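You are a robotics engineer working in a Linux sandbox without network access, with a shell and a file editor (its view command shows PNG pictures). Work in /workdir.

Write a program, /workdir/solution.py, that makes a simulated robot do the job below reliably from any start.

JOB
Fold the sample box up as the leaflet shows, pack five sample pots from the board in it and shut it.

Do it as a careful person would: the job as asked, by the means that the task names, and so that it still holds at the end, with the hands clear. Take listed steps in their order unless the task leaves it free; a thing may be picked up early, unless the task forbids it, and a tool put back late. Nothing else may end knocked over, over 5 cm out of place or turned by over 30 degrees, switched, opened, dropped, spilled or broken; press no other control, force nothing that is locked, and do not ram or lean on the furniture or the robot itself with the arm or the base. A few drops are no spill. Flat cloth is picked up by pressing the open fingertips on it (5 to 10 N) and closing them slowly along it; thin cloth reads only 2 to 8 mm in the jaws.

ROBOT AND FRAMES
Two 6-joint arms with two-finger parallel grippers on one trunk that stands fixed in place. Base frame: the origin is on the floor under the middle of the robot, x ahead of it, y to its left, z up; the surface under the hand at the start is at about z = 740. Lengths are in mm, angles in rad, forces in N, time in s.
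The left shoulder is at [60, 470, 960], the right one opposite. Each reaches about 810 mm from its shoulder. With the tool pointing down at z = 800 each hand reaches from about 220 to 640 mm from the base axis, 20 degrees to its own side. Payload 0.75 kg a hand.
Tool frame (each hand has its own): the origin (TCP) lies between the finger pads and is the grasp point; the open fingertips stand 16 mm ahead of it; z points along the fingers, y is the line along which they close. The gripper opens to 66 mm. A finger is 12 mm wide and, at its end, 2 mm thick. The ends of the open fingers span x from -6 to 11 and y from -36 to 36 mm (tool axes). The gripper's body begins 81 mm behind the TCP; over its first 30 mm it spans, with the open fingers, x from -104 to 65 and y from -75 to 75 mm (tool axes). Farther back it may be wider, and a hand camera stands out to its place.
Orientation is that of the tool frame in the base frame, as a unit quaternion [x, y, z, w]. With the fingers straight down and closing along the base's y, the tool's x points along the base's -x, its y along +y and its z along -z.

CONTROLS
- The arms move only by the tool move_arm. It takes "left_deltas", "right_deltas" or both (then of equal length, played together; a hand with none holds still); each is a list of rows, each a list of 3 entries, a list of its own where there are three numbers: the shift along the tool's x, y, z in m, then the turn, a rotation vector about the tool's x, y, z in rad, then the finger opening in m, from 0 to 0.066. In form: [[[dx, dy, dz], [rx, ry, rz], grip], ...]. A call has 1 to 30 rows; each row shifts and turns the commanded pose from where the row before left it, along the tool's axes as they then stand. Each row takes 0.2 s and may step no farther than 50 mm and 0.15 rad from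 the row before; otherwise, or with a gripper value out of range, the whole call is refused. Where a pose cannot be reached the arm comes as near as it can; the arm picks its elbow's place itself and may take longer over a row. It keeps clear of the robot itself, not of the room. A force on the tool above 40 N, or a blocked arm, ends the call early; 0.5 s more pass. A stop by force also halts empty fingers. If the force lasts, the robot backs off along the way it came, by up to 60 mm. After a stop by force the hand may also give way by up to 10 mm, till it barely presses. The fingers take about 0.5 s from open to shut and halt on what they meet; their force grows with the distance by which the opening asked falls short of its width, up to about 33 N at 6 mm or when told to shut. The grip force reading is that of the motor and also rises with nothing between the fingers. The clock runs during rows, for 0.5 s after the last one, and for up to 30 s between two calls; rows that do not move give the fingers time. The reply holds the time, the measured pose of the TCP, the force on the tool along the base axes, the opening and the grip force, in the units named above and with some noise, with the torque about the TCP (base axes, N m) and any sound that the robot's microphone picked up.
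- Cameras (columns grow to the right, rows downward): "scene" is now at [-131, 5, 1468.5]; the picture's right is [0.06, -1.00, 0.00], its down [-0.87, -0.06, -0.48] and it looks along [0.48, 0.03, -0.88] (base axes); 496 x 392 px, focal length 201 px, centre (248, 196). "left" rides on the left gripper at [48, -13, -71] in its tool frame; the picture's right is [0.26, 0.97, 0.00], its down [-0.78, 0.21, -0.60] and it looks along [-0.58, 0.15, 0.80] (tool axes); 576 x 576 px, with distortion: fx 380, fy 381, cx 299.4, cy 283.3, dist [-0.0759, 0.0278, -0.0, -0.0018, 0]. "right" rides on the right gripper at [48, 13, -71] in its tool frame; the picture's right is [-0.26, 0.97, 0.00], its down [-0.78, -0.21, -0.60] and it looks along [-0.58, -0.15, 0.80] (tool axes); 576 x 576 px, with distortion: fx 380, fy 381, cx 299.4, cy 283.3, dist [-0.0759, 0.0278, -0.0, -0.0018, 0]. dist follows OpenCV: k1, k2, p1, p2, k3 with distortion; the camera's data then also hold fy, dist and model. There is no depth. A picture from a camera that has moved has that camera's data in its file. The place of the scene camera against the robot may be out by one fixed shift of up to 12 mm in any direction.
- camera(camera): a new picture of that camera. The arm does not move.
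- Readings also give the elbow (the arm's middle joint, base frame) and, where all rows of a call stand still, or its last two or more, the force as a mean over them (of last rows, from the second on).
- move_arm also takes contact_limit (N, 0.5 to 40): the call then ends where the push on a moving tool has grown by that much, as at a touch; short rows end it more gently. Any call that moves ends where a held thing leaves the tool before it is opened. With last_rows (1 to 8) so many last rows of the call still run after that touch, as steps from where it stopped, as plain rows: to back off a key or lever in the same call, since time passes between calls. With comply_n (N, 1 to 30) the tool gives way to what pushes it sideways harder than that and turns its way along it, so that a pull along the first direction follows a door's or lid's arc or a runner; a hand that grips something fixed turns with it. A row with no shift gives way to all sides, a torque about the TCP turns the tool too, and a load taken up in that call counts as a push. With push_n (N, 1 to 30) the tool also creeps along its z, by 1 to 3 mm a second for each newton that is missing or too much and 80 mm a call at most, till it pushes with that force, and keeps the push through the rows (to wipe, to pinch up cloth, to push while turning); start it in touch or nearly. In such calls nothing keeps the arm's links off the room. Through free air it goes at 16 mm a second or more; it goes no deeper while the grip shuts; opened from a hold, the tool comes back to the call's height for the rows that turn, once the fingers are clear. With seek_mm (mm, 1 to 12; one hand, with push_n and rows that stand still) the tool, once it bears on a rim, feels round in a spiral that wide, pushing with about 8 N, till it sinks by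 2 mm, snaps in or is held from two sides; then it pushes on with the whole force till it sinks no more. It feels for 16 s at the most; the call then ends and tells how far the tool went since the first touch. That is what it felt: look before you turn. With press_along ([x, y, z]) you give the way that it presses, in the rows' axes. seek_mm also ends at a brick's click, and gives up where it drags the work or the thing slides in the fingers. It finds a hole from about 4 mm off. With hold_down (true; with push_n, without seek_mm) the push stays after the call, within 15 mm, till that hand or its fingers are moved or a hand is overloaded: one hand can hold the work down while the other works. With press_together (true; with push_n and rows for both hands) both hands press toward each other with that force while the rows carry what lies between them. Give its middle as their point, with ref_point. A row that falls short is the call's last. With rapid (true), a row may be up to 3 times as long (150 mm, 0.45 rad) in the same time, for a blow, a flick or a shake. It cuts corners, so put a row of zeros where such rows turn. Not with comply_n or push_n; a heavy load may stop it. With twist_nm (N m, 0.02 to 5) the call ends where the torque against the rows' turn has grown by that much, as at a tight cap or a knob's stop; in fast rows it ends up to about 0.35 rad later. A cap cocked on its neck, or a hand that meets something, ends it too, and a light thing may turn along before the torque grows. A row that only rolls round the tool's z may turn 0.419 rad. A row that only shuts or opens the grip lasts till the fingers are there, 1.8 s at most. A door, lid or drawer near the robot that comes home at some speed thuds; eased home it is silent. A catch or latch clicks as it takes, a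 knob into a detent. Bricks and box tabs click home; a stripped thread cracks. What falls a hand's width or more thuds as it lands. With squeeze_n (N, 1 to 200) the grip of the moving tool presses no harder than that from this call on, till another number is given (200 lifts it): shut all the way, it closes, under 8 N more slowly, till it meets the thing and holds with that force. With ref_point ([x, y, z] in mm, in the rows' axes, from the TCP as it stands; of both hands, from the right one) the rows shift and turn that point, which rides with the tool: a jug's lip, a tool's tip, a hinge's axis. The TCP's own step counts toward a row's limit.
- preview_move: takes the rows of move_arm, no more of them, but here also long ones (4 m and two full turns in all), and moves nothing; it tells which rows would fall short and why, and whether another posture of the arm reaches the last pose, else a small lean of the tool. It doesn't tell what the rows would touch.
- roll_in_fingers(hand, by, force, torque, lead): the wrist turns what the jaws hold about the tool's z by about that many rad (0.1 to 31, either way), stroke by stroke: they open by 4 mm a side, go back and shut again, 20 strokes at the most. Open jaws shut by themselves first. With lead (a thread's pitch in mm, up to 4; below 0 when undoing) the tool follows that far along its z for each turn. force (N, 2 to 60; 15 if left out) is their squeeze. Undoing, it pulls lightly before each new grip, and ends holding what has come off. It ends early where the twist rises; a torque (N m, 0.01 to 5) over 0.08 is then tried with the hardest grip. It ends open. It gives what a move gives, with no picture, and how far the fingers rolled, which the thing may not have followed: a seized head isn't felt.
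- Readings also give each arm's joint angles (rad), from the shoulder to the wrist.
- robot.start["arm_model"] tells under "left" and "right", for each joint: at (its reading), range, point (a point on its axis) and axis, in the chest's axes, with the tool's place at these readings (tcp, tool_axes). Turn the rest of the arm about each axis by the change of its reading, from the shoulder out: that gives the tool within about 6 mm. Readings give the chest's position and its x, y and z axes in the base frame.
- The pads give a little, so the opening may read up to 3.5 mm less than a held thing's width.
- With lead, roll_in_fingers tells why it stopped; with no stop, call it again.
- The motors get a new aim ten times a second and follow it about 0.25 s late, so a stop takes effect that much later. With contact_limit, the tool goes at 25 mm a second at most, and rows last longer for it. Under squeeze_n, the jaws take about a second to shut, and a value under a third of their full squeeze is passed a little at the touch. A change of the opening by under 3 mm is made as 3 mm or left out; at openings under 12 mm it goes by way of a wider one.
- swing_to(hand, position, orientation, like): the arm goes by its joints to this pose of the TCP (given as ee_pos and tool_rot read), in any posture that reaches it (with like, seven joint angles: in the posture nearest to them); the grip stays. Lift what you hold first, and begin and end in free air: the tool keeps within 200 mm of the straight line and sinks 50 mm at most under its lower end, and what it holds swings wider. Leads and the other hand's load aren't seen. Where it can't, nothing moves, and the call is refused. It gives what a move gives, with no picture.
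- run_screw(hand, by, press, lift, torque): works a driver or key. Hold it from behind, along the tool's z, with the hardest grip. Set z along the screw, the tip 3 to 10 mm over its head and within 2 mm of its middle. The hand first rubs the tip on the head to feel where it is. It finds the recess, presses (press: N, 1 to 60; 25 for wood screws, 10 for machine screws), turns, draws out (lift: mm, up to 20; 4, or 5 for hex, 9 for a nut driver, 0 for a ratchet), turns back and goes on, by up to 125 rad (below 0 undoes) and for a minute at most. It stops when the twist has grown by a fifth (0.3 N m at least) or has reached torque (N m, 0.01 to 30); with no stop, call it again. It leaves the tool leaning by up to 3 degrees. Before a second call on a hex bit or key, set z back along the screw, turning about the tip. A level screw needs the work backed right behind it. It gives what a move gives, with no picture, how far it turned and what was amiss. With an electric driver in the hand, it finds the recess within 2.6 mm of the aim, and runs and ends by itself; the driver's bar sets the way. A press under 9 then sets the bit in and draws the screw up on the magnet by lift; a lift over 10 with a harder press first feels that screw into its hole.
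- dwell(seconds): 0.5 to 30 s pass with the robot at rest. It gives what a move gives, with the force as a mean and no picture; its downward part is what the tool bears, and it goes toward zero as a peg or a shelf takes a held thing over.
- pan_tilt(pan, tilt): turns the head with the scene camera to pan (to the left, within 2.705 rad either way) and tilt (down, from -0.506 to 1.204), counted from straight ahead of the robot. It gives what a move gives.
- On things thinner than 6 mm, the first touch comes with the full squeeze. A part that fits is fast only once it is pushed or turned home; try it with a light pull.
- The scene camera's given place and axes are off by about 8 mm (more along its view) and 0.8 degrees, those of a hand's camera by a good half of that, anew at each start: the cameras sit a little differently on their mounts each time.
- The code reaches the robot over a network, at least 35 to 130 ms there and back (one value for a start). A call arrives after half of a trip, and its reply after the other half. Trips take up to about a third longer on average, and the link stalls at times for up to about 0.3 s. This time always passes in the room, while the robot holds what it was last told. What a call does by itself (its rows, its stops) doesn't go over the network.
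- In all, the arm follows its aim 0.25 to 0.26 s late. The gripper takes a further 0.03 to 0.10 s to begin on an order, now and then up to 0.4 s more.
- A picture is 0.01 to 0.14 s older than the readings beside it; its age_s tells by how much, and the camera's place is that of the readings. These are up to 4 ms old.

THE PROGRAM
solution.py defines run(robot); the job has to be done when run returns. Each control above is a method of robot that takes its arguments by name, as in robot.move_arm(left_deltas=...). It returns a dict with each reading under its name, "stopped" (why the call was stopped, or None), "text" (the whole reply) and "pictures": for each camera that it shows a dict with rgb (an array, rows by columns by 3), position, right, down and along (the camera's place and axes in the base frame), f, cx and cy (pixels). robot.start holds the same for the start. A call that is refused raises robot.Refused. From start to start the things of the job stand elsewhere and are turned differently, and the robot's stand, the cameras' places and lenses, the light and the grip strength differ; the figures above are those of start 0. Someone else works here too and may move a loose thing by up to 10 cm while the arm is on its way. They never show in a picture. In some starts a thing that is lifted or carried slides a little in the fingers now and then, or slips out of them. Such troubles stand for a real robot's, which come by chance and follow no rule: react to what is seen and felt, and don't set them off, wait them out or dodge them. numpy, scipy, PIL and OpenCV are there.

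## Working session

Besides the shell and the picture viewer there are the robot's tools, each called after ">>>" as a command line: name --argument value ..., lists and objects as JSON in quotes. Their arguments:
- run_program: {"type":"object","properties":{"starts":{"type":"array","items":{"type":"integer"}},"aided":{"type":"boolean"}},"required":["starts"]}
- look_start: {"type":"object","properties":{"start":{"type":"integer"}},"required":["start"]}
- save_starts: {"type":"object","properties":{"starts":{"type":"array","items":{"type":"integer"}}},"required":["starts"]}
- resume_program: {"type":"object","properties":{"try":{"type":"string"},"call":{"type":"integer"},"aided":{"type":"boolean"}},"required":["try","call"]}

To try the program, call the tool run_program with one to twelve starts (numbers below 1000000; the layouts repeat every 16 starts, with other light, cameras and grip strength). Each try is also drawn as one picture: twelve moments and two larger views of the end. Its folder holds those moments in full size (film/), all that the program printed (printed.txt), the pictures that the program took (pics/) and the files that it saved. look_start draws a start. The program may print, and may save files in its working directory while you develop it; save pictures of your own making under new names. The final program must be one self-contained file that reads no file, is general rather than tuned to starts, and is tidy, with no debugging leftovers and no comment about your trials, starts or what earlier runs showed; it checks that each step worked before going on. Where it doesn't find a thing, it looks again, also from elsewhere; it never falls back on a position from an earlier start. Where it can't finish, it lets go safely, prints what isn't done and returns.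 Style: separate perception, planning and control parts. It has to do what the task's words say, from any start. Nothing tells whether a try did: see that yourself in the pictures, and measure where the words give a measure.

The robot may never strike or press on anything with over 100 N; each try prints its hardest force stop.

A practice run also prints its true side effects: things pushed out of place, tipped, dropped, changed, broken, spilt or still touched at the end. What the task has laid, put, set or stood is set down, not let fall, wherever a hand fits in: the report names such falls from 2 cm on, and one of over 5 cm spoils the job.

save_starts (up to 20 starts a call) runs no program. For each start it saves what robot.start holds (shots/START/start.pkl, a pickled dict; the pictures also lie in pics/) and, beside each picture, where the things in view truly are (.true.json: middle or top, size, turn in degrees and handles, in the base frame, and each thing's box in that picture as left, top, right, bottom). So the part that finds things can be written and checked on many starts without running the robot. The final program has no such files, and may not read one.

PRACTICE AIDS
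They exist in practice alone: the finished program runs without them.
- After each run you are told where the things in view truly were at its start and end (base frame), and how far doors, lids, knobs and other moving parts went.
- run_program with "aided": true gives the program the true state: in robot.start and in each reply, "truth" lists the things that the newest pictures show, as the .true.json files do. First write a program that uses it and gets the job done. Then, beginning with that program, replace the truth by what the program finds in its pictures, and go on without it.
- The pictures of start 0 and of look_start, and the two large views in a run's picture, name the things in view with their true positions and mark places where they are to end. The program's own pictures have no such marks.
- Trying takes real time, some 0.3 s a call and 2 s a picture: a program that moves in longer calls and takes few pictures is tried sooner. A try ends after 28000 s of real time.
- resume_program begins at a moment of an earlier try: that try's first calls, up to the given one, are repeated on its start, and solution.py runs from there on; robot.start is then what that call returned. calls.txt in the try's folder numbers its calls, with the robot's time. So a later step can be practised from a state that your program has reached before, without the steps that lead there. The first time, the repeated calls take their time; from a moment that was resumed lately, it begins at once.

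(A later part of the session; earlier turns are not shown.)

```bash
cd /workdir; sed -n 1,400p src/c_plan.py
```

```text
# ======================================================================================================================
# Planning: room for the arms
# ======================================================================================================================

WRIST_REACH, BODY_MARGIN, HAND_MARGIN, FINGER_MARGIN, AMPLE = 597.0, 8.0, 14.0, 2.0, 20.0


def joint_room(hand, joints):
    """For each posture, how far it is from the ends of the arm's range, in mm at the hand."""
    ends = np.minimum(joints - JOINT_RANGE[:, 0], JOINT_RANGE[:, 1] - joints).min(-1)
    upper = np.linalg.norm(UPPER_ARM)
    bend = joints[..., 2] - np.arctan2(UPPER_ARM[0], UPPER_ARM[2])
    stretch = np.sqrt(upper ** 2 + FOREARM ** 2 + 2 * upper * FOREARM * np.cos(bend))
    return np.minimum(200 * (ends - 0.09), WRIST_REACH - stretch)


def ball_room(balls, world, touching=(), leading=()):
    """For each posture, the mm that hand and forearm have to spare, but for panels that the fingers touch or lead along."""
    clear = np.where(ON_FINGER, np.inf, balls[..., 2] - TABLE_Z - CARD)
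    for solid in world.fixtures():
        clear = np.minimum(clear, solid.distance(balls))
    near = np.full_like(clear, np.inf)
    for name, solid in [*world.box.raised_solids().items(), *enumerate(world.contents())]:
        if name not in leading:
            near = np.minimum(near, np.where(ON_FINGER & (name in touching), np.inf, solid.distance(balls)))
    clear, near = clear - BALL_RADII, near - BALL_RADII
    return np.where(ON_FINGER, 3 * (np.minimum(clear, near) - FINGER_MARGIN),
                    np.minimum(clear - BODY_MARGIN, 3 * (near - 2 * FINGER_MARGIN))).min(-1)


def room_between(balls, others):
    """For each posture of one arm, the mm to spare from all the postures of the other."""
    gaps = cdist(balls.reshape(-1, 3), others.reshape(-1, 3)) - np.tile(BALL_RADII, others[..., 0, 0].size)
    return (gaps.min(-1).reshape(balls.shape[:-1]) - BALL_RADII).min(-1) - HAND_MARGIN


def park_joints(hand):
    waist = 40.0 if hand == 'left' else 0.0
    return solve_arm(hand, SHOULDER[hand] + vectors(200 * cosd(waist), 200 * sind(waist), 80), hand_rot(waist + 90))


def plan_travel(hand, start, goal, gap, world, others, laden=False):
    """Joint angles along a free way between two postures, lifting the arm as far as needed."""
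    def spare(joints):
        arm = Arm(hand, joints)
        balls = arm.balls(gap)
        rooms = [ball_room(balls, world), room_between(balls, others)]
        if laden:
            solids = [TABLE, *world.fixtures(), *world.box.solids().values()]
            rooms += [solid.distance(arm.tcp + arm.rot @ PADS) - 1.5 * POT_RADIUS for solid in solids]
        return np.min(rooms, axis=0)

    def lifted(joints, by):
        return joints - by * np.eye(6)[1]

    needed, park = min(6.0, spare(np.array([start, goal])).min() - 1), park_joints(hand)
    lifts = sorted(itertools.product((0, 0.12, 0.25, 0.4, 0.6), repeat=2), key=sum)
    routes = [[lifted(start, a), lifted(goal, b)] for a, b in lifts]
    routes += [[lifted(start, a), np.r_[start[0], park[1:3], start[3:]], np.r_[goal[0], park[1:3], goal[3:]], lifted(goal, b)]
               for a, b in lifts]
    for route in routes:
        if spare(polyline([start, *route, goal], 0.06)).min() >= needed:
            return polyline([start, *route, goal], 0.17)[1:]
    raise Trouble(f'there is no free way for the {hand} arm')


def leaning(hand, points, lean, roll):
    """Fingers down, the wrist leaning toward the arm's shoulder."""
    x, y, _ = np.moveaxis(SHOULDER[hand] - points, -1, 0)
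    return hand_rot(np.degrees(np.arctan2(y, x)), lean) @ turn(2, roll)


def plan_view(hand, seat, points, distance, world, others, near, taken=()):
    """A posture in which the hand's camera sees most of these points, from another side than in the views already taken."""
    target = points.mean(0)
    lean, roll, factor = grid(np.arange(-30, 46, 7.5), np.arange(-180, 180, 15.0), [0.8, 1.0, 1.25]).T
    rots = leaning(hand, target, lean, roll)
    along = rots @ seat.rot[:, 2]
    tcps = target - along * (distance * factor)[:, None] - rots @ seat.origin
    joints = solve_arm(hand, tcps, rots)
    rays = unit((points - tcps[:, None]) @ rots - seat.origin)
    fingers = hand_balls(FULL_GAP)[BALL_SIDES != 0] - seat.origin
    hidden = ((fingers ** 2).sum(-1) - (rays @ fingers.T) ** 2 < (HAND_BALLS[BALL_SIDES != 0, 3] + 3) ** 2).any(-1)
    seen = ~hidden & (np.abs(rays @ seat.rot[:, :2]).max(-1) < 0.7 * rays @ seat.rot[:, 2])
    merit = (80 * seen.mean(-1) - 60 * np.hypot(along[:, 0], along[:, 1]) ** 2 - 50 * np.abs(factor - 1)
             - 4 * np.abs(joints - near).max(-1))
    for view in taken:
        merit += 25 * np.minimum(np.linalg.norm(rots[:, :, 0] - view.carrier().rot[:, 0], axis=-1), 1.4)
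    reachable = np.flatnonzero(joint_room(hand, joints) > 5)
    balls = Arm(hand, joints[reachable]).balls(FULL_GAP)
    free = reachable[(ball_room(balls, world) > 12) & (room_between(balls, others) > 10)
                     & (balls[..., 2].min(-1) > TABLE_Z + 70)]
    return joints[free[np.argmax(merit[free])]] if len(free) else None


# ======================================================================================================================
# Planning: the strokes of each step, in the frame of the box
# ======================================================================================================================

@dataclass(eq=False)
class Way:
    """One way to do a step: named strokes, the panels that the fingers touch, and the panel angles passed through."""
    strokes: dict
    touching: tuple = ()
    stages: tuple = ({},)
    held_on: tuple = ()
    cost: float = 0.0
    frame: Frame = field(default_factory=lambda: Frame.flat(0, 0, 0))
    leading: tuple = ()
    partners: tuple = ()

    def __post_init__(self):
        self.outline = sum((s[np.unique(np.linspace(0, len(s) - 1, 4).astype(int))] for s in self.strokes.values()),
                           next(iter(self.strokes.values()))[0]).placed(self.frame)


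@dataclass
class Plan:
    """A way and the hand that takes it; for the other hand, a pose that holds the box down or a plan of its own."""
    way: Way
    hand: str
    merit: float
    hold: Stroke = None
    partner: 'Plan' = None


def on_flap(radius, angle, inward=0.0):
    """In the frame of a crease, a point of its flap."""
    return vectors(-radius * cosd(angle) + inward * sind(angle), 0, CARD / 2 + radius * sind(angle) + inward * cosd(angle))


def level_tilt(gap, clear=0.0):
    """The tilt at which one finger stands on the card and the other is so far off the table."""
    return -np.degrees(np.arcsin((CARD - clear) / gap))


def seating(flip, lean, beyond=6.0):
    """One finger comes down on the table beyond a flap's edge, and the hand rocks onto the other, behind the crease."""
    outer = vectors(BEHIND - FULL_GAP, 0, 0)
    rots = hand_rot(0, level_tilt(FULL_GAP) + np.array([-SEAT_ROCK, 0, SEAT_ROCK, SEAT_ROCK]), lean, flip)
    above = np.r_[vectors(-beyond, 0, [75, 45, 22, 12, 7]), ramp([-beyond, 0, 7], 7 * Z, 4)]
    return {'descend': Stroke.of_tip(outer + above, rots[0], FULL_GAP, -flip),
            'outer seat': Stroke.of_tip(outer, rots[0], FULL_GAP, -flip),
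            'inner seat': Stroke.of_tip(vectors(BEHIND, 0, CARD), rots[1:], FULL_GAP, flip, force=-SEAT_PUSH * Z)}


def pumping(length, flip, lean, lifts):
    """The outer finger takes the flap by its edge, and the hand rocks on the inner one to lift it.

    The flap keeps a part of each lift, so that the next one, from the next of these angles, takes it higher."""
    push, strokes = vectors(3, 0, -15.5), {}
    for number, start in enumerate(lifts):
        anchor = vectors(4 if number else BEHIND, 0, CARD)
        to_edge = on_flap(length, start + np.r_[np.linspace(0, 2.1, 8), 2.8, 4, ramp(4, PUMP, 4)], -CARD / 2) - anchor
        slopes, width = np.degrees(np.arctan2(to_edge[:, 2], -to_edge[:, 0])), np.linalg.norm(to_edge, axis=1)
        tilts = slopes - slopes[0] + level_tilt(width[0], TIP_CLEAR + start / 15)
        gaps = width * cosd(slopes - tilts)
        closing = np.r_[FULL_GAP, ramp(FULL_GAP, gaps[0], 5), [gaps[0]] * 3]
        opening = np.minimum(gaps[-1] + 3 + 5 * np.arange(9), FULL_GAP)
        strokes[f'pinch {number}'] = Stroke.of_tip(
            anchor, hand_rot(0, level_tilt(closing, TIP_CLEAR + (start + closing - gaps[0]) / 15), lean, flip), closing, flip,
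            np.where(closing > gaps[0], closing, gaps[0] - OVERCLOSE), push)
        rock = Stroke.of_tip(anchor, hand_rot(0, tilts[1:], lean, flip), gaps[1:], flip, gaps[1:] - OVERCLOSE, push)
        ease = Stroke.of_tip(anchor, hand_rot(0, np.linspace(tilts[-1], 2, 9), lean, flip), opening, flip)
        strokes.update({f'rock {number}': rock, f'ease {number}': (rock[[-1, -1]] + ease).pushing(LIGHT_PUSH)})
    return strokes


def forking(length, flip, lean):
    """From the end of the prising, one finger goes under the lifted flap, the other comes down on it, and they shut."""
    tilt, gap, depth = -30.0, 34.0, 20.0
    upward, across = vectors(sind(tilt), 0, cosd(tilt)), vectors(cosd(tilt), 0, -sind(tilt))
    beside = on_flap(length, 19, -CARD / 2) - 3 * across
    under = beside - upward * (beside[2] - 3) / upward[2]
    share, rot = np.linspace(0, 1, 9)[1:], hand_rot(0, tilt, lean, flip)
    fork = Stroke.of_tip(np.linspace(vectors(4 - FULL_GAP, 0, 9), under, 9)[1:],
                         hand_rot(0, 4 + (tilt - 4) * share, lean, flip), FULL_GAP + (gap - FULL_GAP) * share ** 2, -flip)
    inner = on_flap(length - depth, np.array([28, 28, 39, 50, 60, 60, 60]), CARD / 2)
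    meet = Stroke.of_tip(np.linspace(under + across * gap, inner[0], 6)[1:-1], rot, np.linspace(gap, 14, 6)[1:-1], flip)
    shut = Stroke.of_tip(inner, rot, [14, 14, 10, 6, CARD, CARD, CARD], flip, [14, 14, 10, 6, 0, 0, 0])
    return {'fork': fork, 'shut': meet + shut}, length - depth


def swinging(radius, start, end, flip, lean, gap=0.0):
    angles = ramp(start, end, 6)
    return Stroke.of_tip(on_flap(radius, angles), hand_rot(0, angles - 90, lean, flip), gap)


def creasing(start, behind, points, overclose, flip, lean):
    """With a standing flap between the fingers, one goes down behind it and the other presses it over by these points."""
    anchor, push = vectors(behind, 0, CARD), -18 * Z
    over = Stroke.of_tip(anchor + 10 * Z, hand_rot(0, 3, lean, flip), FULL_GAP, flip)
    to_flap = np.r_[vectors([-64], 0, [3]), points - anchor]
    gaps = np.linalg.norm(to_flap, axis=1)
    crease = Stroke.of_tip(anchor, hand_rot(0, np.degrees(np.arctan2(to_flap[:, 2], -to_flap[:, 0])), lean, flip), gaps, flip,
                           gaps - overclose, push)
    part = Stroke.of_tip(np.linspace(start, anchor + 10 * Z, 7)[1:], hand_rot(0, np.linspace(-15, 3, 7)[1:], lean, flip),
                         np.minimum(np.linspace(0, 80, 7)[1:], FULL_GAP), flip)
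    return {'part': part, 'anchor': over.shifted(-10 * Z), 'crease': crease,
            'leave': replace(crease, grip=gaps + 4)[np.r_[-1, len(gaps) - 1:0:-2]].pushing(LIGHT_PUSH) + over + over.onward(70 * Z, 20)}


SEAT_ROCK, SEAT_PUSH, SEAT_LEVER, TIP_CLEAR, BEHIND = 2.2, 12.0, 56.0, 0.4, 7.0
PUMP, OVERCLOSE, SWING, EAR_PEAK, LIGHT_PUSH = 43.0, 11.0, 128.0, 147.0, -10 * Z
FLAP_PEAKS = {'left side': 158.0, 'right side': 158.0, 'left lid wing': 172.0,
              'right lid wing': 172.0, 'lid flap': 116.0}
FLAP_LIFTS = (0, 17)
LEANS = (0, -12, 12, -24, 24)


def rest_angle(peak):
    """Where a crease springs back to."""
    return 0.65 * (peak - 11)


@functools.cache
def flap_ways(name):
    """Ways to fold a flap while its parent lies flat."""
    panel, peak, ways = PANELS[name], FLAP_PEAKS[name], []
    angles, swing = ramp(70, peak, 8), min(peak, SWING)
    points = np.r_[vectors([-14], 0, [17]), on_flap(np.linspace(24, 30, len(angles)), angles, -CARD / 2)]
    for along, flip, lean in itertools.product((0, -22, 22), (1, -1), LEANS):
        fork, radius = forking(panel.length, flip, lean)
        strokes = {**seating(flip, lean), **pumping(panel.length, flip, lean, FLAP_LIFTS), **fork,
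                   'fold': swinging(radius, 60, swing, flip, lean), 'return': swinging(radius, swing, rest_angle(swing), flip, lean)}
        if peak > swing:
            strokes.update(creasing(on_flap(radius, rest_angle(swing)), 46, points, 0, flip, lean))
        else:
            opened = strokes['return'][[-1] * 3].opened(34)
            strokes['leave'] = opened + opened.onward(-60 * opened.rot[0, :, 2], 20)
        ways.append(Way(strokes, (name,), ({name: 60}, {name: swing}), (), abs(along) / 8 + abs(lean) / 3,
                        panel.frame @ Frame.flat(0, along, 0)))
    return tuple(ways)


@functools.cache
def ear_ways(name):
    """One finger stands inside the ear, and the other comes round it from outside and takes the ear along.

    The first sweep keeps the finger flat on the ear, so that it cannot push the side wall over and jam the ear."""
    ear, side = PANELS[name], PANELS[PANELS[name].parent]
    outward, onward = -side.frame.rot[:, 0], -ear.frame.rot[:, 0]
    corner, push = vectors(side.crease[0], ear.crease[1], CARD), -16 * Z

    def beside_ear(radius, angle, clear):
        radius, angle, clear = (np.reshape(value, (-1, 1)) for value in (radius, angle, clear))
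        return (corner + radius * (cosd(angle) * onward - sind(angle) * outward)
                + clear * (sind(angle) * onward + cosd(angle) * outward))

    def sweeping(radius, start, end, least, flip):
        angles = np.r_[[start] * 3, ramp(start, end, 7)]
        anchor = beside_ear(radius, end, -CARD / 2)[0]
        outer = beside_ear(np.maximum(radius * cosd(end - angles), least), angles, np.r_[28, 20, 13, np.linspace(7, 0, len(angles) - 3)])
        x, y, _ = (anchor - outer).T
        gaps = np.minimum(np.hypot(x, y), FULL_GAP)
        return Stroke.of_tip(anchor, hand_rot(np.degrees(np.arctan2(y, x)), np.interp(gaps, [5, 40], [0, 4]), 0, flip), gaps, flip)

    ways = []
    for flip in (1, -1):
        sweeps = [sweeping(*sweep, flip) for sweep in EAR_SWEEPS]
        strokes = {'descend': sweeps[0][[0] * 3].shifted(vectors(0, 0, [75, 45, 15]))}
        for number, (sweep, onward_sweep) in enumerate(zip(sweeps, sweeps[1:] + [None])):
            back = sweep[[-1, -1, -2, -3, -4, -5, -6, -8, -10, 1, 0, 0]].pushing(LIGHT_PUSH)
            if onward_sweep:
                above = Stroke.of_tip(np.linspace(sweep.tip[0], onward_sweep.tip[0], 5) + 10 * Z, Slerp([0, 4], Rotation.from_matrix(
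                    [sweep.rot[0], onward_sweep.rot[0]]))(range(5)).as_matrix(), FULL_GAP, flip)
            else:
                above = back.onward(70 * Z, 18).pushing(0)
            strokes.update({f'anchor {number}': sweep[0], f'return {number}': back + above,
                            f'sweep {number}': (sweep + replace(sweep[[-1] * 2], grip=np.zeros(2))).pushing(push)})
        ways.append(Way(strokes, (name, ear.parent), tuple({name: angle} for angle in (0, 60, EAR_PEAK))))
    return tuple(ways)


EAR_SWEEPS = ((47, 0, 56, 26), (40, 26, 110, 30), (50, 58, EAR_PEAK, 30))
FRONT = ('front wall', 'wall top', 'inner wall', 'left front ear', 'right front ear')
SIDES = ('left side', 'right side')
LID = ('back wall', 'lid', 'left lid wing', 'right lid wing', 'lid flap')
ROLLED, TWIST_TILT = dict.fromkeys(FRONT + SIDES, 90.0), -52.0


def raising(flip, lean):
    """The edge of the inner wall is bent up a little; the outer finger goes under it and lifts the front wall by it.

    The finger keeps to a circle that holds the three panels taut."""
    def outer(points, tilts=-45):
        return Stroke.of_tip(points, hand_rot(0, tilts, lean, flip), FULL_GAP, -flip)

    bending = {**seating(flip, lean), **pumping(PANELS['wall top'].length + PANELS['inner wall'].length, flip, lean, FLAP_LIFTS[:1])}
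    under = outer(np.linspace((-109, 0, 6), (-111, 0, 3), 8), np.linspace(-4, -45, 8)) + outer(ramp((-111, 0, 3), (-87, 0, 3), 6))
    slopes, sink = ramp(1, 86, 5), outer(on_flap(88, ramp(86, 27, 9)))
    return {**{name: stroke.shifted(-PANELS['front wall'].length * X) for name, stroke in bending.items()},
            'stand': under + outer(on_flap(np.interp(slopes, [15, 86], [87, 90]), slopes)), 'sink': sink,
            'enter': sink[[-1] * 4].shifted(np.outer([-70, -45, -20, 0], sink.rot[-1, :, 2]))}


def twisting(flip, lean):
    """The fingers hold inner wall and wall top flat between them, so that only the crease at their tips can give."""
    wall, tilt = TWIST_TILT + 90, TWIST_TILT
    hinge, rot = on_flap(PANELS['front wall'].length, wall), hand_rot(0, tilt, lean, flip)
    gaps, tilts = np.r_[ramp(44, 6, 7), 3, 3, 3], ramp(tilt, tilt + 90, 6)
    insert = Stroke.of_tip(on_flap(ramp(86, PANELS['front wall'].length, 8), wall), rot, 44)
    twist = Stroke.of_tip(hinge, hand_rot(0, tilts, lean, flip), CARD, 0, 0)
    shares = np.linspace(0, 1, 9)[1:]
    part = Stroke.of_tip(on_flap(49 - 4 * shares, wall, -CARD / 2 - 6 * shares), hand_rot(0, tilt + 50 * (1 - shares), lean, flip),
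                         np.minimum(130 * shares, FULL_GAP), -flip)
    return {'clamp': insert + Stroke.of_tip(hinge, rot, gaps, 0, gaps * (gaps > CARD)), 'twist': twist,
            'part': twist[np.flatnonzero(tilts > tilt + 46)[::-1]] + part}


def rolling(flip, lean):
    """The outer finger backs the front wall, the inner one takes the inner wall down, and both squeeze it home."""
    walls = ramp(TWIST_TILT + 85, 90, 7)
    rear = Stroke.of_tip(on_flap(45.5, walls, -CARD / 2), hand_rot(0, TWIST_TILT, lean, flip), FULL_GAP, -flip,
                         force=np.outer(walls / 90, 3 * X))

    def outside(heights, tilts, gaps, grips, inward, down):
        return Stroke.of_tip(vectors(-CARD / 2, 0, heights), hand_rot(0, tilts, lean, flip), gaps, -flip, grips,
                             vectors(inward, 0, np.negative(down)))

    gaps, tilts, heights, down = polyline([(FULL_GAP, TWIST_TILT, 47, 0), (22, -45, 47, 0), (22, -25, 46, 8), (23, -3, 45, 10),
                                           (35, -3, 38, 5), (36, 2, 28, 5), (36, 2, 9, 3)], 4).T
    closing = np.r_[ramp(36, 10, 2), 10, 10, 10]
    opened = outside(12, [4, 2, 0], 34, 34, 0, 0)
    return {'rear': rear, 'roll': outside(heights, tilts, gaps, gaps, 3, down),
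            'squeeze': outside(9, np.interp(closing, [10, 26], [-1, 2]), closing, np.minimum(closing, 2 * closing - 26), 3, 3),
            'shear': outside(9, np.r_[ramp(-2, 7, 1.5), 7, 7], 10, 0, 3, 6),
            'regrip': outside(9, [6, 3, 0, -3, -3, -3, -3, -3], [14] * 4 + [10] * 4, [14] * 4 + [0] * 4, 0, 0),
            'leave': opened + opened.onward(70 * Z, 20)}


@functools.cache
def front_ways():
    """Ways to raise the front wall and to roll it over the ears."""
    ways = []
    for along, flip, lean in itertools.product((0, -18, 18), (1, -1), LEANS[:3]):
        strokes = {**raising(flip, lean), **twisting(flip, lean), **rolling(flip, lean)}
        ways.append(Way(strokes, FRONT, ({}, {'front wall': 45}, {'front wall': 75}, ROLLED), ('base',), abs(along) / 8 + abs(lean) / 3,
                        PANELS['front wall'].frame @ Frame.flat(0, along, 0), FRONT))
    return tuple(ways)


@functools.cache
def wall_ways(name, angle=80.0):
    """Ways to take hold of a side wall that stands at about this angle, and to leave it upright."""
    ways = []
    for along, flip, lean in itertools.product((0, -30, 30), (1, -1), (0, -20, 20)):
        descend = Stroke.of_tip(on_flap(30, angle) + vectors(0, 0, [60, 35, 15, 0]), hand_rot(0, angle - 90, lean, flip), 40)
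        upright = swinging(30, angle, 90 if angle == 90 else 97, flip, lean)
        opened = upright[[-1] * 3].opened(34)
        strokes = {'descend': descend, 'hold': descend[[-1] * 4].opened(0),
                   'leave': upright + upright[[-1] * 3] + opened + opened.onward(60 * Z, 20)}
        ways.append(Way(strokes, (name,), cost=abs(along) / 8 + abs(lean) / 3, frame=PANELS[name].frame @ Frame.flat(0, along, 0)))
    return tuple(ways)


@functools.cache
def drag_ways():
    """Ways to drag the flat blank with a fingertip."""
    ways = []
    for heading, y in itertools.product(range(0, 360, 45), (30, 60)):
        descend = Stroke.of_tip(vectors(0, y, CARD + np.array([170, 120, 70, 40, 20, 10])), hand_rot(heading))
        ways.append(Way({'descend': descend, 'hold': descend[-1].shifted(-10 * Z), 'leave': descend[:1:-1]}))
    return tuple(ways)


def grip_ways(box):
    """Ways to move the box: by a side wall if one stands."""
    angle = 90.0 if box.angles['front wall'] > 50 else 80.0
    return sum((wall_ways(name, angle) for name in SIDES if box.angles[name] > 50), ()) or drag_ways()


def on_lid(wall, lid):
    """The frame that takes points of the flat lid to where they are at these angles of back wall and lid."""
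    return PANELS['back wall'].folded(wall) @ PANELS['lid'].folded(lid)


@functools.cache
def back_ways():
    """Ways to raise the back wall by a wing of the lid, which swivels between the fingertips."""
    def holding(side, flip, angles, leans):
        pivots = [on_lid(min(angle, 90), max(angle - 90, 0)).out([side * PANELS['lid'].outline[0, 0], 210, 30]) for angle in angles]
        return Stroke.of_pads(np.array(pivots), hand_rot(180, 0, leans, flip))

    ways, angles = [], np.r_[0, ramp(0, 102, 4)]
    for side, flip, leans in itertools.product((1, -1), (1, -1), ((0, 40), (20, 46), (-20, 40))):
        rise = holding(side, flip, angles, np.interp(angles, angles[[0, -1]], leans))
        sink = rise[::-1][:int((angles > BACK_REST).sum())]
        opened = sink[[-1] * 3].opened(34)
        strokes = {'descend': rise[[0] * 4].opened(40).shifted(np.outer([-70, -45, -20, 0], rise.rot[0, :, 2])),
                   'hold': rise[[0] * 4], 'rise': rise[1:], 'sink': sink,
                   'leave': opened + opened.onward(-60 * opened.rot[0, :, 2], 20)}
        ways.append(Way(strokes, (), ({}, {'back wall': 45}, {'back wall': 90, 'lid': 12}), FRONT[:3], abs(leans[0]) / 10, leading=LID))
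    return tuple(ways)


def lid_top(slope, along):
    """A point on the outside of the lid, so far from its hinge, while the back wall stands."""
```

```bash
cd /workdir; sed -n 400,790p src/c_plan.py
```

```text
    """A point on the outside of the lid, so far from its hinge, while the back wall stands."""
    return vectors(0, 74 - along * cosd(slope) + CARD / 2 * sind(slope), 50.7 + along * sind(slope) + CARD / 2 * cosd(slope))


@functools.cache
def tuck_ways():
    """Ways for the hand in front: it keeps the box from sliding, then takes the lid by its edge and tucks the flap in."""
    ways = []
    for (tilt, gap, inmost), flip, lean in itertools.product(((-25, 35, 104), (-15, 40, 97)), (1, -1), (0, -15, 15, -28, 28)):
        def fork(points, tilts=tilt):
            return Stroke.of_tip(points, hand_rot(90, tilts, lean, flip), gap, flip)

        edge = inmost + 26
        around = polyline([(0, -84, 38), (0, -102, 60), (0, -100, 125), lid_top(32, edge) + 20 * Z, lid_top(32, edge)], 12)
        pressed = fork(lid_top(np.array([7, 5, 3.5, 2, 1, 0.5]), 128))
        strokes = {'descend': fork(polyline([(0, -92, 110), (0, -86, 38), (0, -77, 36)], 15), -38),
                   'take': fork(around, np.interp(range(len(around)), [3, 9], [-38, tilt])) + fork(lid_top(ramp(32, 25, 2), edge)),
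                   'push': fork(lid_top(np.linspace(25, 21, 9), np.linspace(edge, inmost, 9))),
                   'tuck': fork(lid_top(ramp(21, 13, 2), inmost + np.array([0, 0, 1, 2]))),
                   'slip': fork(lid_top(np.linspace(12.5, 9, 6), np.linspace(inmost + 6, 128, 6))),
                   'press': pressed, 'leave': pressed.onward(20 * Z, 4) + pressed.shifted(20 * Z).onward(60 * Z, 20)}
        ways.append(Way(strokes, FRONT, ({'back wall': 90, 'lid': 65},), cost=abs(lean) / 5, leading=LID))
    return tuple(ways)


@functools.cache
def lid_ways():
    """Ways for the hand behind: one finger sweeps back wall and lid over, and the other ends as a stop behind the wall."""
    ways, walls, slopes = [], ramp(40, 90, 5), ramp(90, 32, 4)
    rising = np.r_[vectors(0, [235, 225, 210], [100, 102, 105]), vectors(0, 74 + 170 * cosd(walls), CARD / 2 + 170 * sind(walls))]
    points = np.r_[rising, lid_top(slopes, np.interp(slopes, [32, 60, 90], [56, 110, 121]))]
    tilts = np.r_[np.full(len(rising), 20), np.interp(slopes, [32, 60], [36, 20])]
    gaps = np.r_[np.linspace(20, FULL_GAP, len(rising)), np.full(len(slopes), FULL_GAP)]
    behind = vectors(0, [79, 76, 74, 73.5], 40)
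    _, across, up = (lid_top(32, 54) - behind).T
    for flip, lean in itertools.product((1, -1), (0, -15, 15, -28, 28)):
        sweep = Stroke.of_tip(points, hand_rot(90, tilts, lean, flip), gaps, -flip)
        stop = Stroke.of_tip(behind, hand_rot(90, np.degrees(np.arctan2(up, -across)), lean, flip), np.hypot(across, up), flip)
        strokes = {'descend': sweep[[0] * 5].shifted(vectors(0, 0, np.linspace(100, 0, 5))), 'sweep': sweep + stop,
                   'leave': stop.onward(12 * Y, 4) + stop.shifted(12 * Y).onward(70 * Z, 18)}
        ways.append(Way(strokes, (), ({}, {'back wall': 90}, SHUT), cost=abs(lean) / 5, leading=LID, partners=tuck_ways()))
    return tuple(ways)


SHUT = dict.fromkeys(LID, 90.0)
BACK_REST = 50.0
HOLD_SPOTS = {'base': grid([-50, -25, 0, 25, 50], [30, 48], [CARD]), 'wall top': grid([-80, -40, 0, 40, 80], [-70.5], [52.4])}


def hold_spots(way):
    return np.concatenate([spots for name, spots in HOLD_SPOTS.items() if name in way.held_on])


def plan_hold(hand, world, way, others):
    """The best pose in which a hand can press the box on the table while the other hand takes its way."""
    spots = hold_spots(way)
    spot, lean, roll = grid(np.arange(len(spots)), [0, 15, 28, 36, 44], [0, 45, 90, 135, 180, -135, -90, -45]).T
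    points = world.box.frame.out(spots[spot.astype(int)])
    poses = Stroke.of_tip(points, leaning(hand, points, lean, roll))
    joints = solve_arm(hand, poses.tcp, poses.rot)
    spare, cost = joint_room(hand, joints), lean / 8 + np.linalg.norm(spots, axis=1)[spot.astype(int)] / 40 + np.abs(joints[:, 5])
    for stage in (*way.stages, None):
        left = np.flatnonzero(spare >= 0)
        if not len(left):
            return None, -np.inf
        balls = Arm(hand, joints[left]).balls(0.0)
        spare[left] = np.minimum(spare[left], room_between(balls, others) if stage is None else ball_room(balls, world.bent(stage), way.held_on))
    best = np.argmax(np.where(spare >= 0, np.minimum(spare, AMPLE) - cost, -np.inf))
    return (poses[int(best)], spare[best]) if spare[best] >= 0 else (None, -np.inf)


def rim_room(world, stages):
    """The mm that the moving panels have to spare from the other things while they pass through these stages."""
    rim = np.concatenate([world.box.bent(stage).rim(25, stage) for stage in stages])
    rim = rim[rim[:, 2] > TABLE_Z + 2 * CARD]
    return min(solid.distance(rim).min() for solid in world.fixtures()) - BODY_MARGIN if len(rim) else np.inf


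def partner_room(plan, world, others):
    """The mm that the hand with this plan has to spare, from the other arm as well."""
    if plan is None:
        return -np.inf
    path = plan.way.outline.placed(world.box.frame)
    balls = Arm(plan.hand, solve_arm(plan.hand, path.tcp, path.rot)).balls(path.gap)
    return min(plan.merit + plan.way.cost, room_between(balls, others).min() + HAND_MARGIN / 2)


def choose(ways, world, enough=np.inf, hands=HANDS):
    """The best plan that these ways offer where the box now is, or the first with enough room; None if there is none."""
    ranked, box_room = [], rim_room(world, ways[0].stages)
    for way, hand in itertools.product(ways, hands) if box_room >= 0 else ():
        path = way.outline.placed(world.box.frame)
        joints = solve_arm(hand, path.tcp, path.rot)
        spare = min(joint_room(hand, joints).min(), box_room, AMPLE, *-3 * TABLE.distance(path.tip[path.tip[:, 2] < TABLE_Z + 5]))
        if spare >= 0 and np.abs(np.diff(joints, axis=0)).max() < np.pi:
            ranked.append((spare - way.cost, spare, way, hand, joints))
    best, partners = None, {}
    for merit, spare, way, hand, joints in sorted(ranked, key=lambda entry: -entry[0]):
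        if best and (best.merit >= merit or best.merit + best.way.cost >= enough):
            break
        balls, hold = Arm(hand, joints).balls(way.outline.gap), None
        spare = min(spare, *(ball_room(balls, world.bent(stage), way.touching, way.leading).min() for stage in way.stages))
        if way.held_on and spare >= 0:
            hold, hold_room = plan_hold(OTHER[hand], world, way, balls)
            spare = min(spare, hold_room)
        if way.partners and spare >= 0:
            if hand not in partners:
                partners[hand] = choose(way.partners, world, enough, [OTHER[hand]])
            spare = min(spare, partner_room(partners[hand], world, Arm(hand, joints[-5]).balls(FULL_GAP)))
        if spare >= 0 and (not best or spare - way.cost > best.merit):
            best = Plan(way, hand, spare - way.cost, hold, partners.get(hand))
    return best


# ======================================================================================================================
# Planning: where the box has to stand for a step, and how it gets there
# ======================================================================================================================

MAP_CORNER, MAP_CELL, MAP_SIZE = np.array([-150.0, -700.0]), 5.0, np.array([250, 350])
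YAW_TO_MM, PASSING_ROOM, GOOD_ROOM, HOLDER_REACH, FAR_AWAY = 3.0, 14.0, 8.0, 700.0, (5000, 0, 0)
REACH_RADII, REACH_YAWS = np.arange(100, 900, 20.0), np.arange(-180, 181, 7.5)


def thinned(points, spacing):
    """One low and one high point, at most, of each square of this size."""
    return points[np.unique(np.c_[np.round(points[:, :2] / spacing), points[:, 2] > 20], axis=0, return_index=True)[1]]


class Floor:
    """Where on the table the box has room in its present shape, and the shortest ways to there."""

    def __init__(self, world, may_turn):
        cells = MAP_CORNER + MAP_CELL * grid(*map(np.arange, MAP_SIZE))
        layers = [np.min([solid.distance(vectors(*cells.T, TABLE_Z + height)) for solid in world.fixtures()], axis=0)
                  for height in (2, 40)]
        self.map = np.reshape(layers, (2, *MAP_SIZE))
        self.rim = thinned(world.box.frame.into(world.box.rim(20)), 14)
        here, self.step = world.box.place, 15.0 if may_turn else 6.0
        axes = [now + self.step * np.arange(min(0, np.ceil((low - now) / self.step)), max(0, (high - now) // self.step) + 1)
                for now, (low, high) in zip(here, [(280, 660), (-150, 600)])]
        axes.append(here[2] + np.arange(0, 360 if may_turn else 1, self.step / YAW_TO_MM))
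        self.places = grid(*axes)
        self.start = int(np.argmin(np.linalg.norm(self.places - here, axis=1)))
        self.room, overhang = self.survey(self.rim, self.places)
        toll = (1 + np.maximum(PASSING_ROOM - self.room, 0) / 2 + np.maximum(30 - self.room, 0) / 30 + overhang / 100
                + np.maximum(GOOD_ROOM - reach_at(grip_ways(world.box), self.places), 0))
        self.lengths, self.before = dijkstra(self.link(list(map(len, axes)), toll), directed=False, indices=self.start,
                                             return_predecessors=True)

    def work_room(self, box, way, places):
        """For each place, a guess at the room that the raised panels and the hand leave in a step."""
        rim = box.frame.into(np.concatenate([box.bent(stage).rim(25, stage) for stage in way.stages]))
        wrists = way.outline.tcp - 90 * way.outline.rot[..., 2]
        return np.minimum(self.survey(thinned(rim[rim[:, 2] > 20], 20), places)[0] - BODY_MARGIN,
                          self.survey(thinned(wrists, 30), places)[0] - 35)

    def survey(self, rim, places):
        """For each place, the mm between points of the box and the other things, and how far they overhang the table."""
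        rooms, overhangs = [], []
        for some in np.array_split(places, len(places) // 4000 + 1):
            points = rim[:, :2] @ np.swapaxes(turn(2, some[:, 2])[:, :2, :2], 1, 2) + some[:, None, :2]
            cells = np.clip(np.round((points - MAP_CORNER) / MAP_CELL).astype(int), 0, MAP_SIZE - 1)
            rooms.append(self.map[(rim[:, 2] > 20).astype(int), cells[..., 0], cells[..., 1]].min(-1, initial=99))
            overhangs.append((np.abs(points - TABLE.frame.origin[:2]) - TABLE.half[:2]).max((1, 2), initial=0))
        return np.concatenate(rooms), np.concatenate(overhangs)

    def link(self, shape, toll):
        free, nodes = self.room >= min(self.room[self.start] - 2, 1), np.arange(len(toll)).reshape(shape)
        pairs = [(nodes[1:], nodes[:-1], 1), (nodes[:, 1:], nodes[:, :-1], 1), (nodes[1:, 1:], nodes[:-1, :-1], 1.4),
                 (nodes[1:, :-1], nodes[:-1, 1:], 1.4), (nodes, np.roll(nodes, 1, axis=2), 1)]
        one, other, length = (np.concatenate([np.broadcast_to(pair[i], pair[0].shape).ravel() for pair in pairs]) for i in range(3))
        kept = free[one] & free[other]
        return coo_matrix(((self.step * length * (toll[one] + toll[other]) / 2)[kept], (one[kept], other[kept])), (len(toll),) * 2)

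    def path_to(self, node):
        """Places from where the box is to one of the places, in as few straight legs as leave it the room."""
        nodes = [node]
        while nodes[0] != self.start:
            nodes.insert(0, self.before[nodes[0]])
        corners, scale = self.places[nodes], np.array([1, 1, YAW_TO_MM])
        corners[:, 2] = np.unwrap(corners[:, 2], period=360)
        path, first = [corners[:1]], 0
        while first < len(nodes) - 1:
            for last in range(len(nodes) - 1, first, -1):
                leg = ramp(corners[first] * scale, corners[last] * scale, 12) / scale
                if self.survey(self.rim, leg)[0].min() >= min(self.room[nodes[first:last + 1]].min(), PASSING_ROOM) - 1:
                    break
            path.append(leg)
            first = last
        return np.concatenate(path)


@functools.cache
def reach_table(ways):
    """The room that an arm has in the best of these ways, by distance and yaw of the box as seen from its shoulder."""
    places = grid(SHOULDER['left'][0] + REACH_RADII, SHOULDER['left'][1:2], REACH_YAWS)
    rots, origins = turn(2, places[:, 2:]), vectors(places[:, :1], places[:, 1:2], TABLE_Z)
    best = np.full(len(places), -40.0)
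    for way in sorted(ways, key=lambda way: way.cost):
        marks, chosen = np.c_[way.outline.tcp, 200 * way.outline.rot.reshape(-1, 9)], [0]
        for _ in range(6):
            chosen.append(np.argmax(cdist(marks, marks[chosen]).min(-1)))
        poses, open_ = way.outline[sorted(chosen)], best < AMPLE - way.cost
        joints = solve_arm('left', rotate(rots[open_], poses.tcp) + origins[open_], rots[open_] @ poses.rot)
        spare = np.where(np.ptp(joints[..., 3:], axis=1).max(-1) < 3.6, joint_room('left', joints).min(-1), -40)
        best[open_] = np.maximum(best[open_], np.minimum(spare, 2 * AMPLE) - way.cost)
    return best.reshape(len(REACH_RADII), -1)


def reach_at(ways, places, hands=HANDS):
    """A quick guess at the merit of the best plan for each of many places of the box."""
    best = np.full(len(places), -np.inf)
    for hand in hands:
        x, y = (places[:, :2] - SHOULDER[hand][:2]).T
        at = [(np.hypot(x, y) - REACH_RADII[0]) / np.diff(REACH_RADII)[0],
              (wrap(places[:, 2] - np.degrees(np.arctan2(y, x))) - REACH_YAWS[0]) / np.diff(REACH_YAWS)[0]]
        merit = map_coordinates(reach_table(ways), at, order=1, mode='nearest')
        if ways[0].held_on:
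            spots = hold_spots(ways[0])[:, :2] @ np.swapaxes(turn(2, places[:, 2])[:, :2, :2], 1, 2) + places[:, None, :2]
            merit = np.minimum(merit, HOLDER_REACH - np.linalg.norm(spots - SHOULDER[OTHER[hand]][:2], axis=-1).min(-1))
        if ways[0].partners:
            merit = np.minimum(merit, reach_at(ways[0].partners, places, [OTHER[hand]]))
        best = np.maximum(best, merit)
    return best


def plan_station(world, agenda, tries=60):
    """A path to the place from which most of the coming steps can be done. The agenda lists groups of steps in order."""
    def worth(merits):
        total, onward, merits = 0.0, True, iter(merits)
        for group in agenda:
            group = np.array([next(merits) for _ in group])
            total = total + onward * (np.clip(group / GOOD_ROOM, 0, 1) * (1 + np.clip(group, 0, AMPLE) / 100)).sum(0)
            onward = onward & (group >= GOOD_ROOM).all(0)
        return total

    floor, steps = Floor(world, bool(grip_ways(world.box)[0].touching)), sum(agenda, [])
    nodes = np.flatnonzero(np.isfinite(floor.lengths))
    places, tolls = floor.places[nodes], floor.lengths[nodes] / 1500 + np.maximum(1 - floor.room[nodes] / PASSING_ROOM, 0)
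    guesses, stages = [], itertools.accumulate((step.result for step in steps), Box.bent, initial=world.box)
    for step, box in zip(steps, stages):
        guesses.append(np.minimum(reach_at(step.ways, places), floor.work_room(box, step.ways[0], places)))
    guesses = np.array(guesses)
    hopes, best, best_worth = np.where(worth(guesses) > 0, worth(guesses) - tolls, -np.inf), None, -np.inf
    for attempt in range(tries):
        at = np.argmax(hopes)
        if hopes[at] <= best_worth + attempt / tries:
            break
        merits, there = np.full(len(steps), -1.0), world.at(places[at])
        for number, step in enumerate(steps):
            hoped = np.r_[merits[:number], guesses[number:, at]]
            if worth(hoped) > worth(np.r_[merits[:number], -1, hoped[number + 1:]]):
                plan = choose(step.ways, there, AMPLE - 5)
                merits[number] = max(plan.merit, 0.5) if plan else -1
            there = there.bent(step.result)
        if worth(merits) > 0 and worth(merits) - tolls[at] > best_worth:
            best, best_worth = nodes[at], worth(merits) - tolls[at]
        apart = np.hypot(np.linalg.norm(places[:, :2] - places[at, :2], axis=1), YAW_TO_MM * wrap(places[:, 2] - places[at, 2]))
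        hopes -= (hopes[at] - worth(merits) + tolls[at]) * np.exp(-(apart / 70) ** 2)
        hopes[apart < 25] = -np.inf
    return None if best is None else floor.path_to(best)


def plan_slide(world, path):
    """The hold with which the box can be moved farthest along a path, and the part of the path that it allows."""
    best, rots = (1, np.inf, None), turn(2, path[:, 2])
    for way, hand in itertools.product(grip_ways(world.box), HANDS):
        held = way.strokes['hold'][-1].placed(way.frame)
        joints = solve_arm(hand, rotate(rots, held.tcp) + vectors(*path[:, :2].T, TABLE_Z), rots @ held.rot)
        spare = np.where(np.abs(np.diff(joints, axis=0, prepend=joints[:1])).max(-1) < 0.6, joint_room(hand, joints), -1)
        if spare[:2].min() < 0 or not choose([way], world.at(path[0]), hands=[hand]):
            continue
        spare = np.minimum(spare, ball_room(Arm(hand, joints).balls(34.0), world.at(FAR_AWAY)))
        for count in range(np.argmax(np.r_[spare, -1] < 0), 1, -1):
            merit = min(spare[:count].min(), AMPLE) - way.cost
            if (count, merit) > best[:2] and choose([way], world.at(path[count - 1]), hands=[hand]):
                best = (count, merit, Plan(way, hand, merit))
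    return best[2], path[:best[0]]


@dataclass
class Step:
    """A step of the folding: the panels that it moves, the angles at which it leaves them, and the least that will do."""
    name: str
    kind: str
    panels: tuple
    result: dict
    least: dict

    @property
    def ways(self):
        for_panel = {'flap': flap_ways, 'ear': ear_ways, 'wall': wall_ways}
        if self.kind in for_panel:
            return for_panel[self.kind](self.panels[0])
        return {'front': front_ways, 'back': back_ways, 'lid': lid_ways}[self.kind]()

    def holds(self, box):
        return all(box.angles[name] >= least for name, least in self.least.items())


def flap_step(name, angle):
    return Step(name, 'flap', (name,), {name: angle}, {name: angle - 15})


FOLDING = [[flap_step(name, 86.0) for name in SIDES],
           [Step(name, 'ear', (name,), {name: 85.0, PANELS[name].parent: 80.0}, {name: 76}) for name in PANELS if 'ear' in name],
           [Step(f'{name} upright', 'wall', (name,), {name: 85.0}, {name: 78}) for name in SIDES],
           [Step('front wall', 'front', ('front wall', 'inner wall'), ROLLED, dict.fromkeys(FRONT[:3], 78))],
           [flap_step('left lid wing', 100.0), flap_step('right lid wing', 100.0), flap_step('lid flap', 66.0)],
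           [Step('back wall', 'back', ('back wall', 'lid'), {'back wall': 41.0, 'lid': 2.0}, {'back wall': 30})]]
CLOSING = [[Step('lid', 'lid', ('back wall', 'lid', 'lid flap'), SHUT, {'back wall': 80, 'lid': 80})]]


# ======================================================================================================================
# Planning: the pots
# ======================================================================================================================

POT_SPOTS = np.array([(-52, 27), (52, 27), (0, 0), (-52, -27), (52, -27)], float)
GRIP_HEADINGS, GRIP_LEANS = np.arange(-180, 180, 15.0), np.array([0.0, -12, 12, -24, 24, -34, 34])
GRIP_HEIGHT, HOVER, RELEASE_GAP = 18.0, 80.0, 49.0


@dataclass
class Carry:
    """A hand, the feet of a pot before and after it is carried, and the poses of the hand as seen from each."""
    hand: str
    start: np.ndarray
    goal: np.ndarray
    pick: Stroke
    place: Stroke
    merit: float


def pot_grips(gap):
    headings, leans = grid(GRIP_HEADINGS, GRIP_LEANS).T
    return Stroke.of_pads(GRIP_HEIGHT * Z, hand_rot(headings, 0, leans), gap)


def rate_grips(hand, foot, gap, world):
    """The merit of each grip on a pot that stands here, by heading and lean."""
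    grips = pot_grips(gap).shifted(foot)
    joints = solve_arm(hand, grips.tcp + np.linspace(0, HOVER, 3)[:, None, None] * Z, grips.rot)
    spare = np.where(np.ptp(joints, axis=0).max(-1) < 1, joint_room(hand, joints).min(0), -1)
    reached = spare >= 0
    if reached.any():
        spare[reached] = np.minimum(spare[reached], ball_room(Arm(hand, joints[:, reached]).balls(gap), world).min(0))
    merit = np.where(spare >= 0, np.minimum(spare, AMPLE) - np.abs(joints[0, :, 5]), -np.inf)
    return merit.reshape(len(GRIP_HEADINGS), -1) - np.abs(GRIP_LEANS) / 4


def plan_carry(hand, world, start, goal):
    """The pot keeps upright if the hand leans alike at both ends."""
    world = world.without(start)
    picks, places = rate_grips(hand, start, FULL_GAP, world), rate_grips(hand, goal, RELEASE_GAP, world)
    merits = np.minimum(picks.max(0), places.max(0))
    lean = int(np.argmax(merits))
    pick, place = (int(np.argmax(rated[:, lean])) * len(GRIP_LEANS) + lean for rated in (picks, places))
    return Carry(hand, start, goal, pot_grips(FULL_GAP)[pick], pot_grips(RELEASE_GAP)[place], merits[lean])


def plan_packing(world):
    """The next carry: of a pot into the box, or else to a free place where the arm nearer to the box can take it over."""
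    def distance(hand, point):
        return np.linalg.norm(point[:2] - SHOULDER[hand][:2])

    free = [world.box.frame.out([*spot, CARD]) for spot in POT_SPOTS
            if all(np.linalg.norm(spot - taken) > 2 * POT_RADIUS + 3 for taken in world.packed)]
    near, far = sorted(HANDS, key=lambda hand: distance(hand, world.box.frame.origin))
    pots, fallback = sorted(world.pots, key=lambda pot: distance(near, pot)), []
    for hand, pot in itertools.product((near, far), pots):
        for goal in sorted(free, key=lambda goal: -distance(OTHER[hand], goal)):
            fallback.append(plan_carry(hand, world, pot, goal))
            if fallback[-1].merit >= GOOD_ROOM:
                return fallback[-1]
    solids = [*world.fixtures()[2:], *world.box.solids().values()]
    stops = [world.foot(x, y) for x, y in grid(np.arange(270, 600, 25.0), np.arange(-200, 250, 25.0))]
    stops = [stop for stop in stops if min(solid.distance(stop + 10 * Z) for solid in solids) > 2.6 * POT_RADIUS
             and np.ptp([world.foot(*stop[:2] + 1.3 * POT_RADIUS * way)[2] for way in grid((-1, 1), (-1, 1))]) == 0]
    for stop in sorted(stops, key=lambda stop: max(distance(hand, stop) for hand in HANDS))[:12] if pots else ():
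        onward = max((plan_carry(near, world, stop, goal).merit for goal in free), default=-np.inf)
        relay = plan_carry(far, world, pots[0], stop)
        fallback.append(replace(relay, merit=min(relay.merit, onward)))
        if fallback[-1].merit >= GOOD_ROOM:
            break
    best = max(fallback, key=lambda carry: carry.merit, default=None)
    return best if best and np.isfinite(best.merit) else None
```

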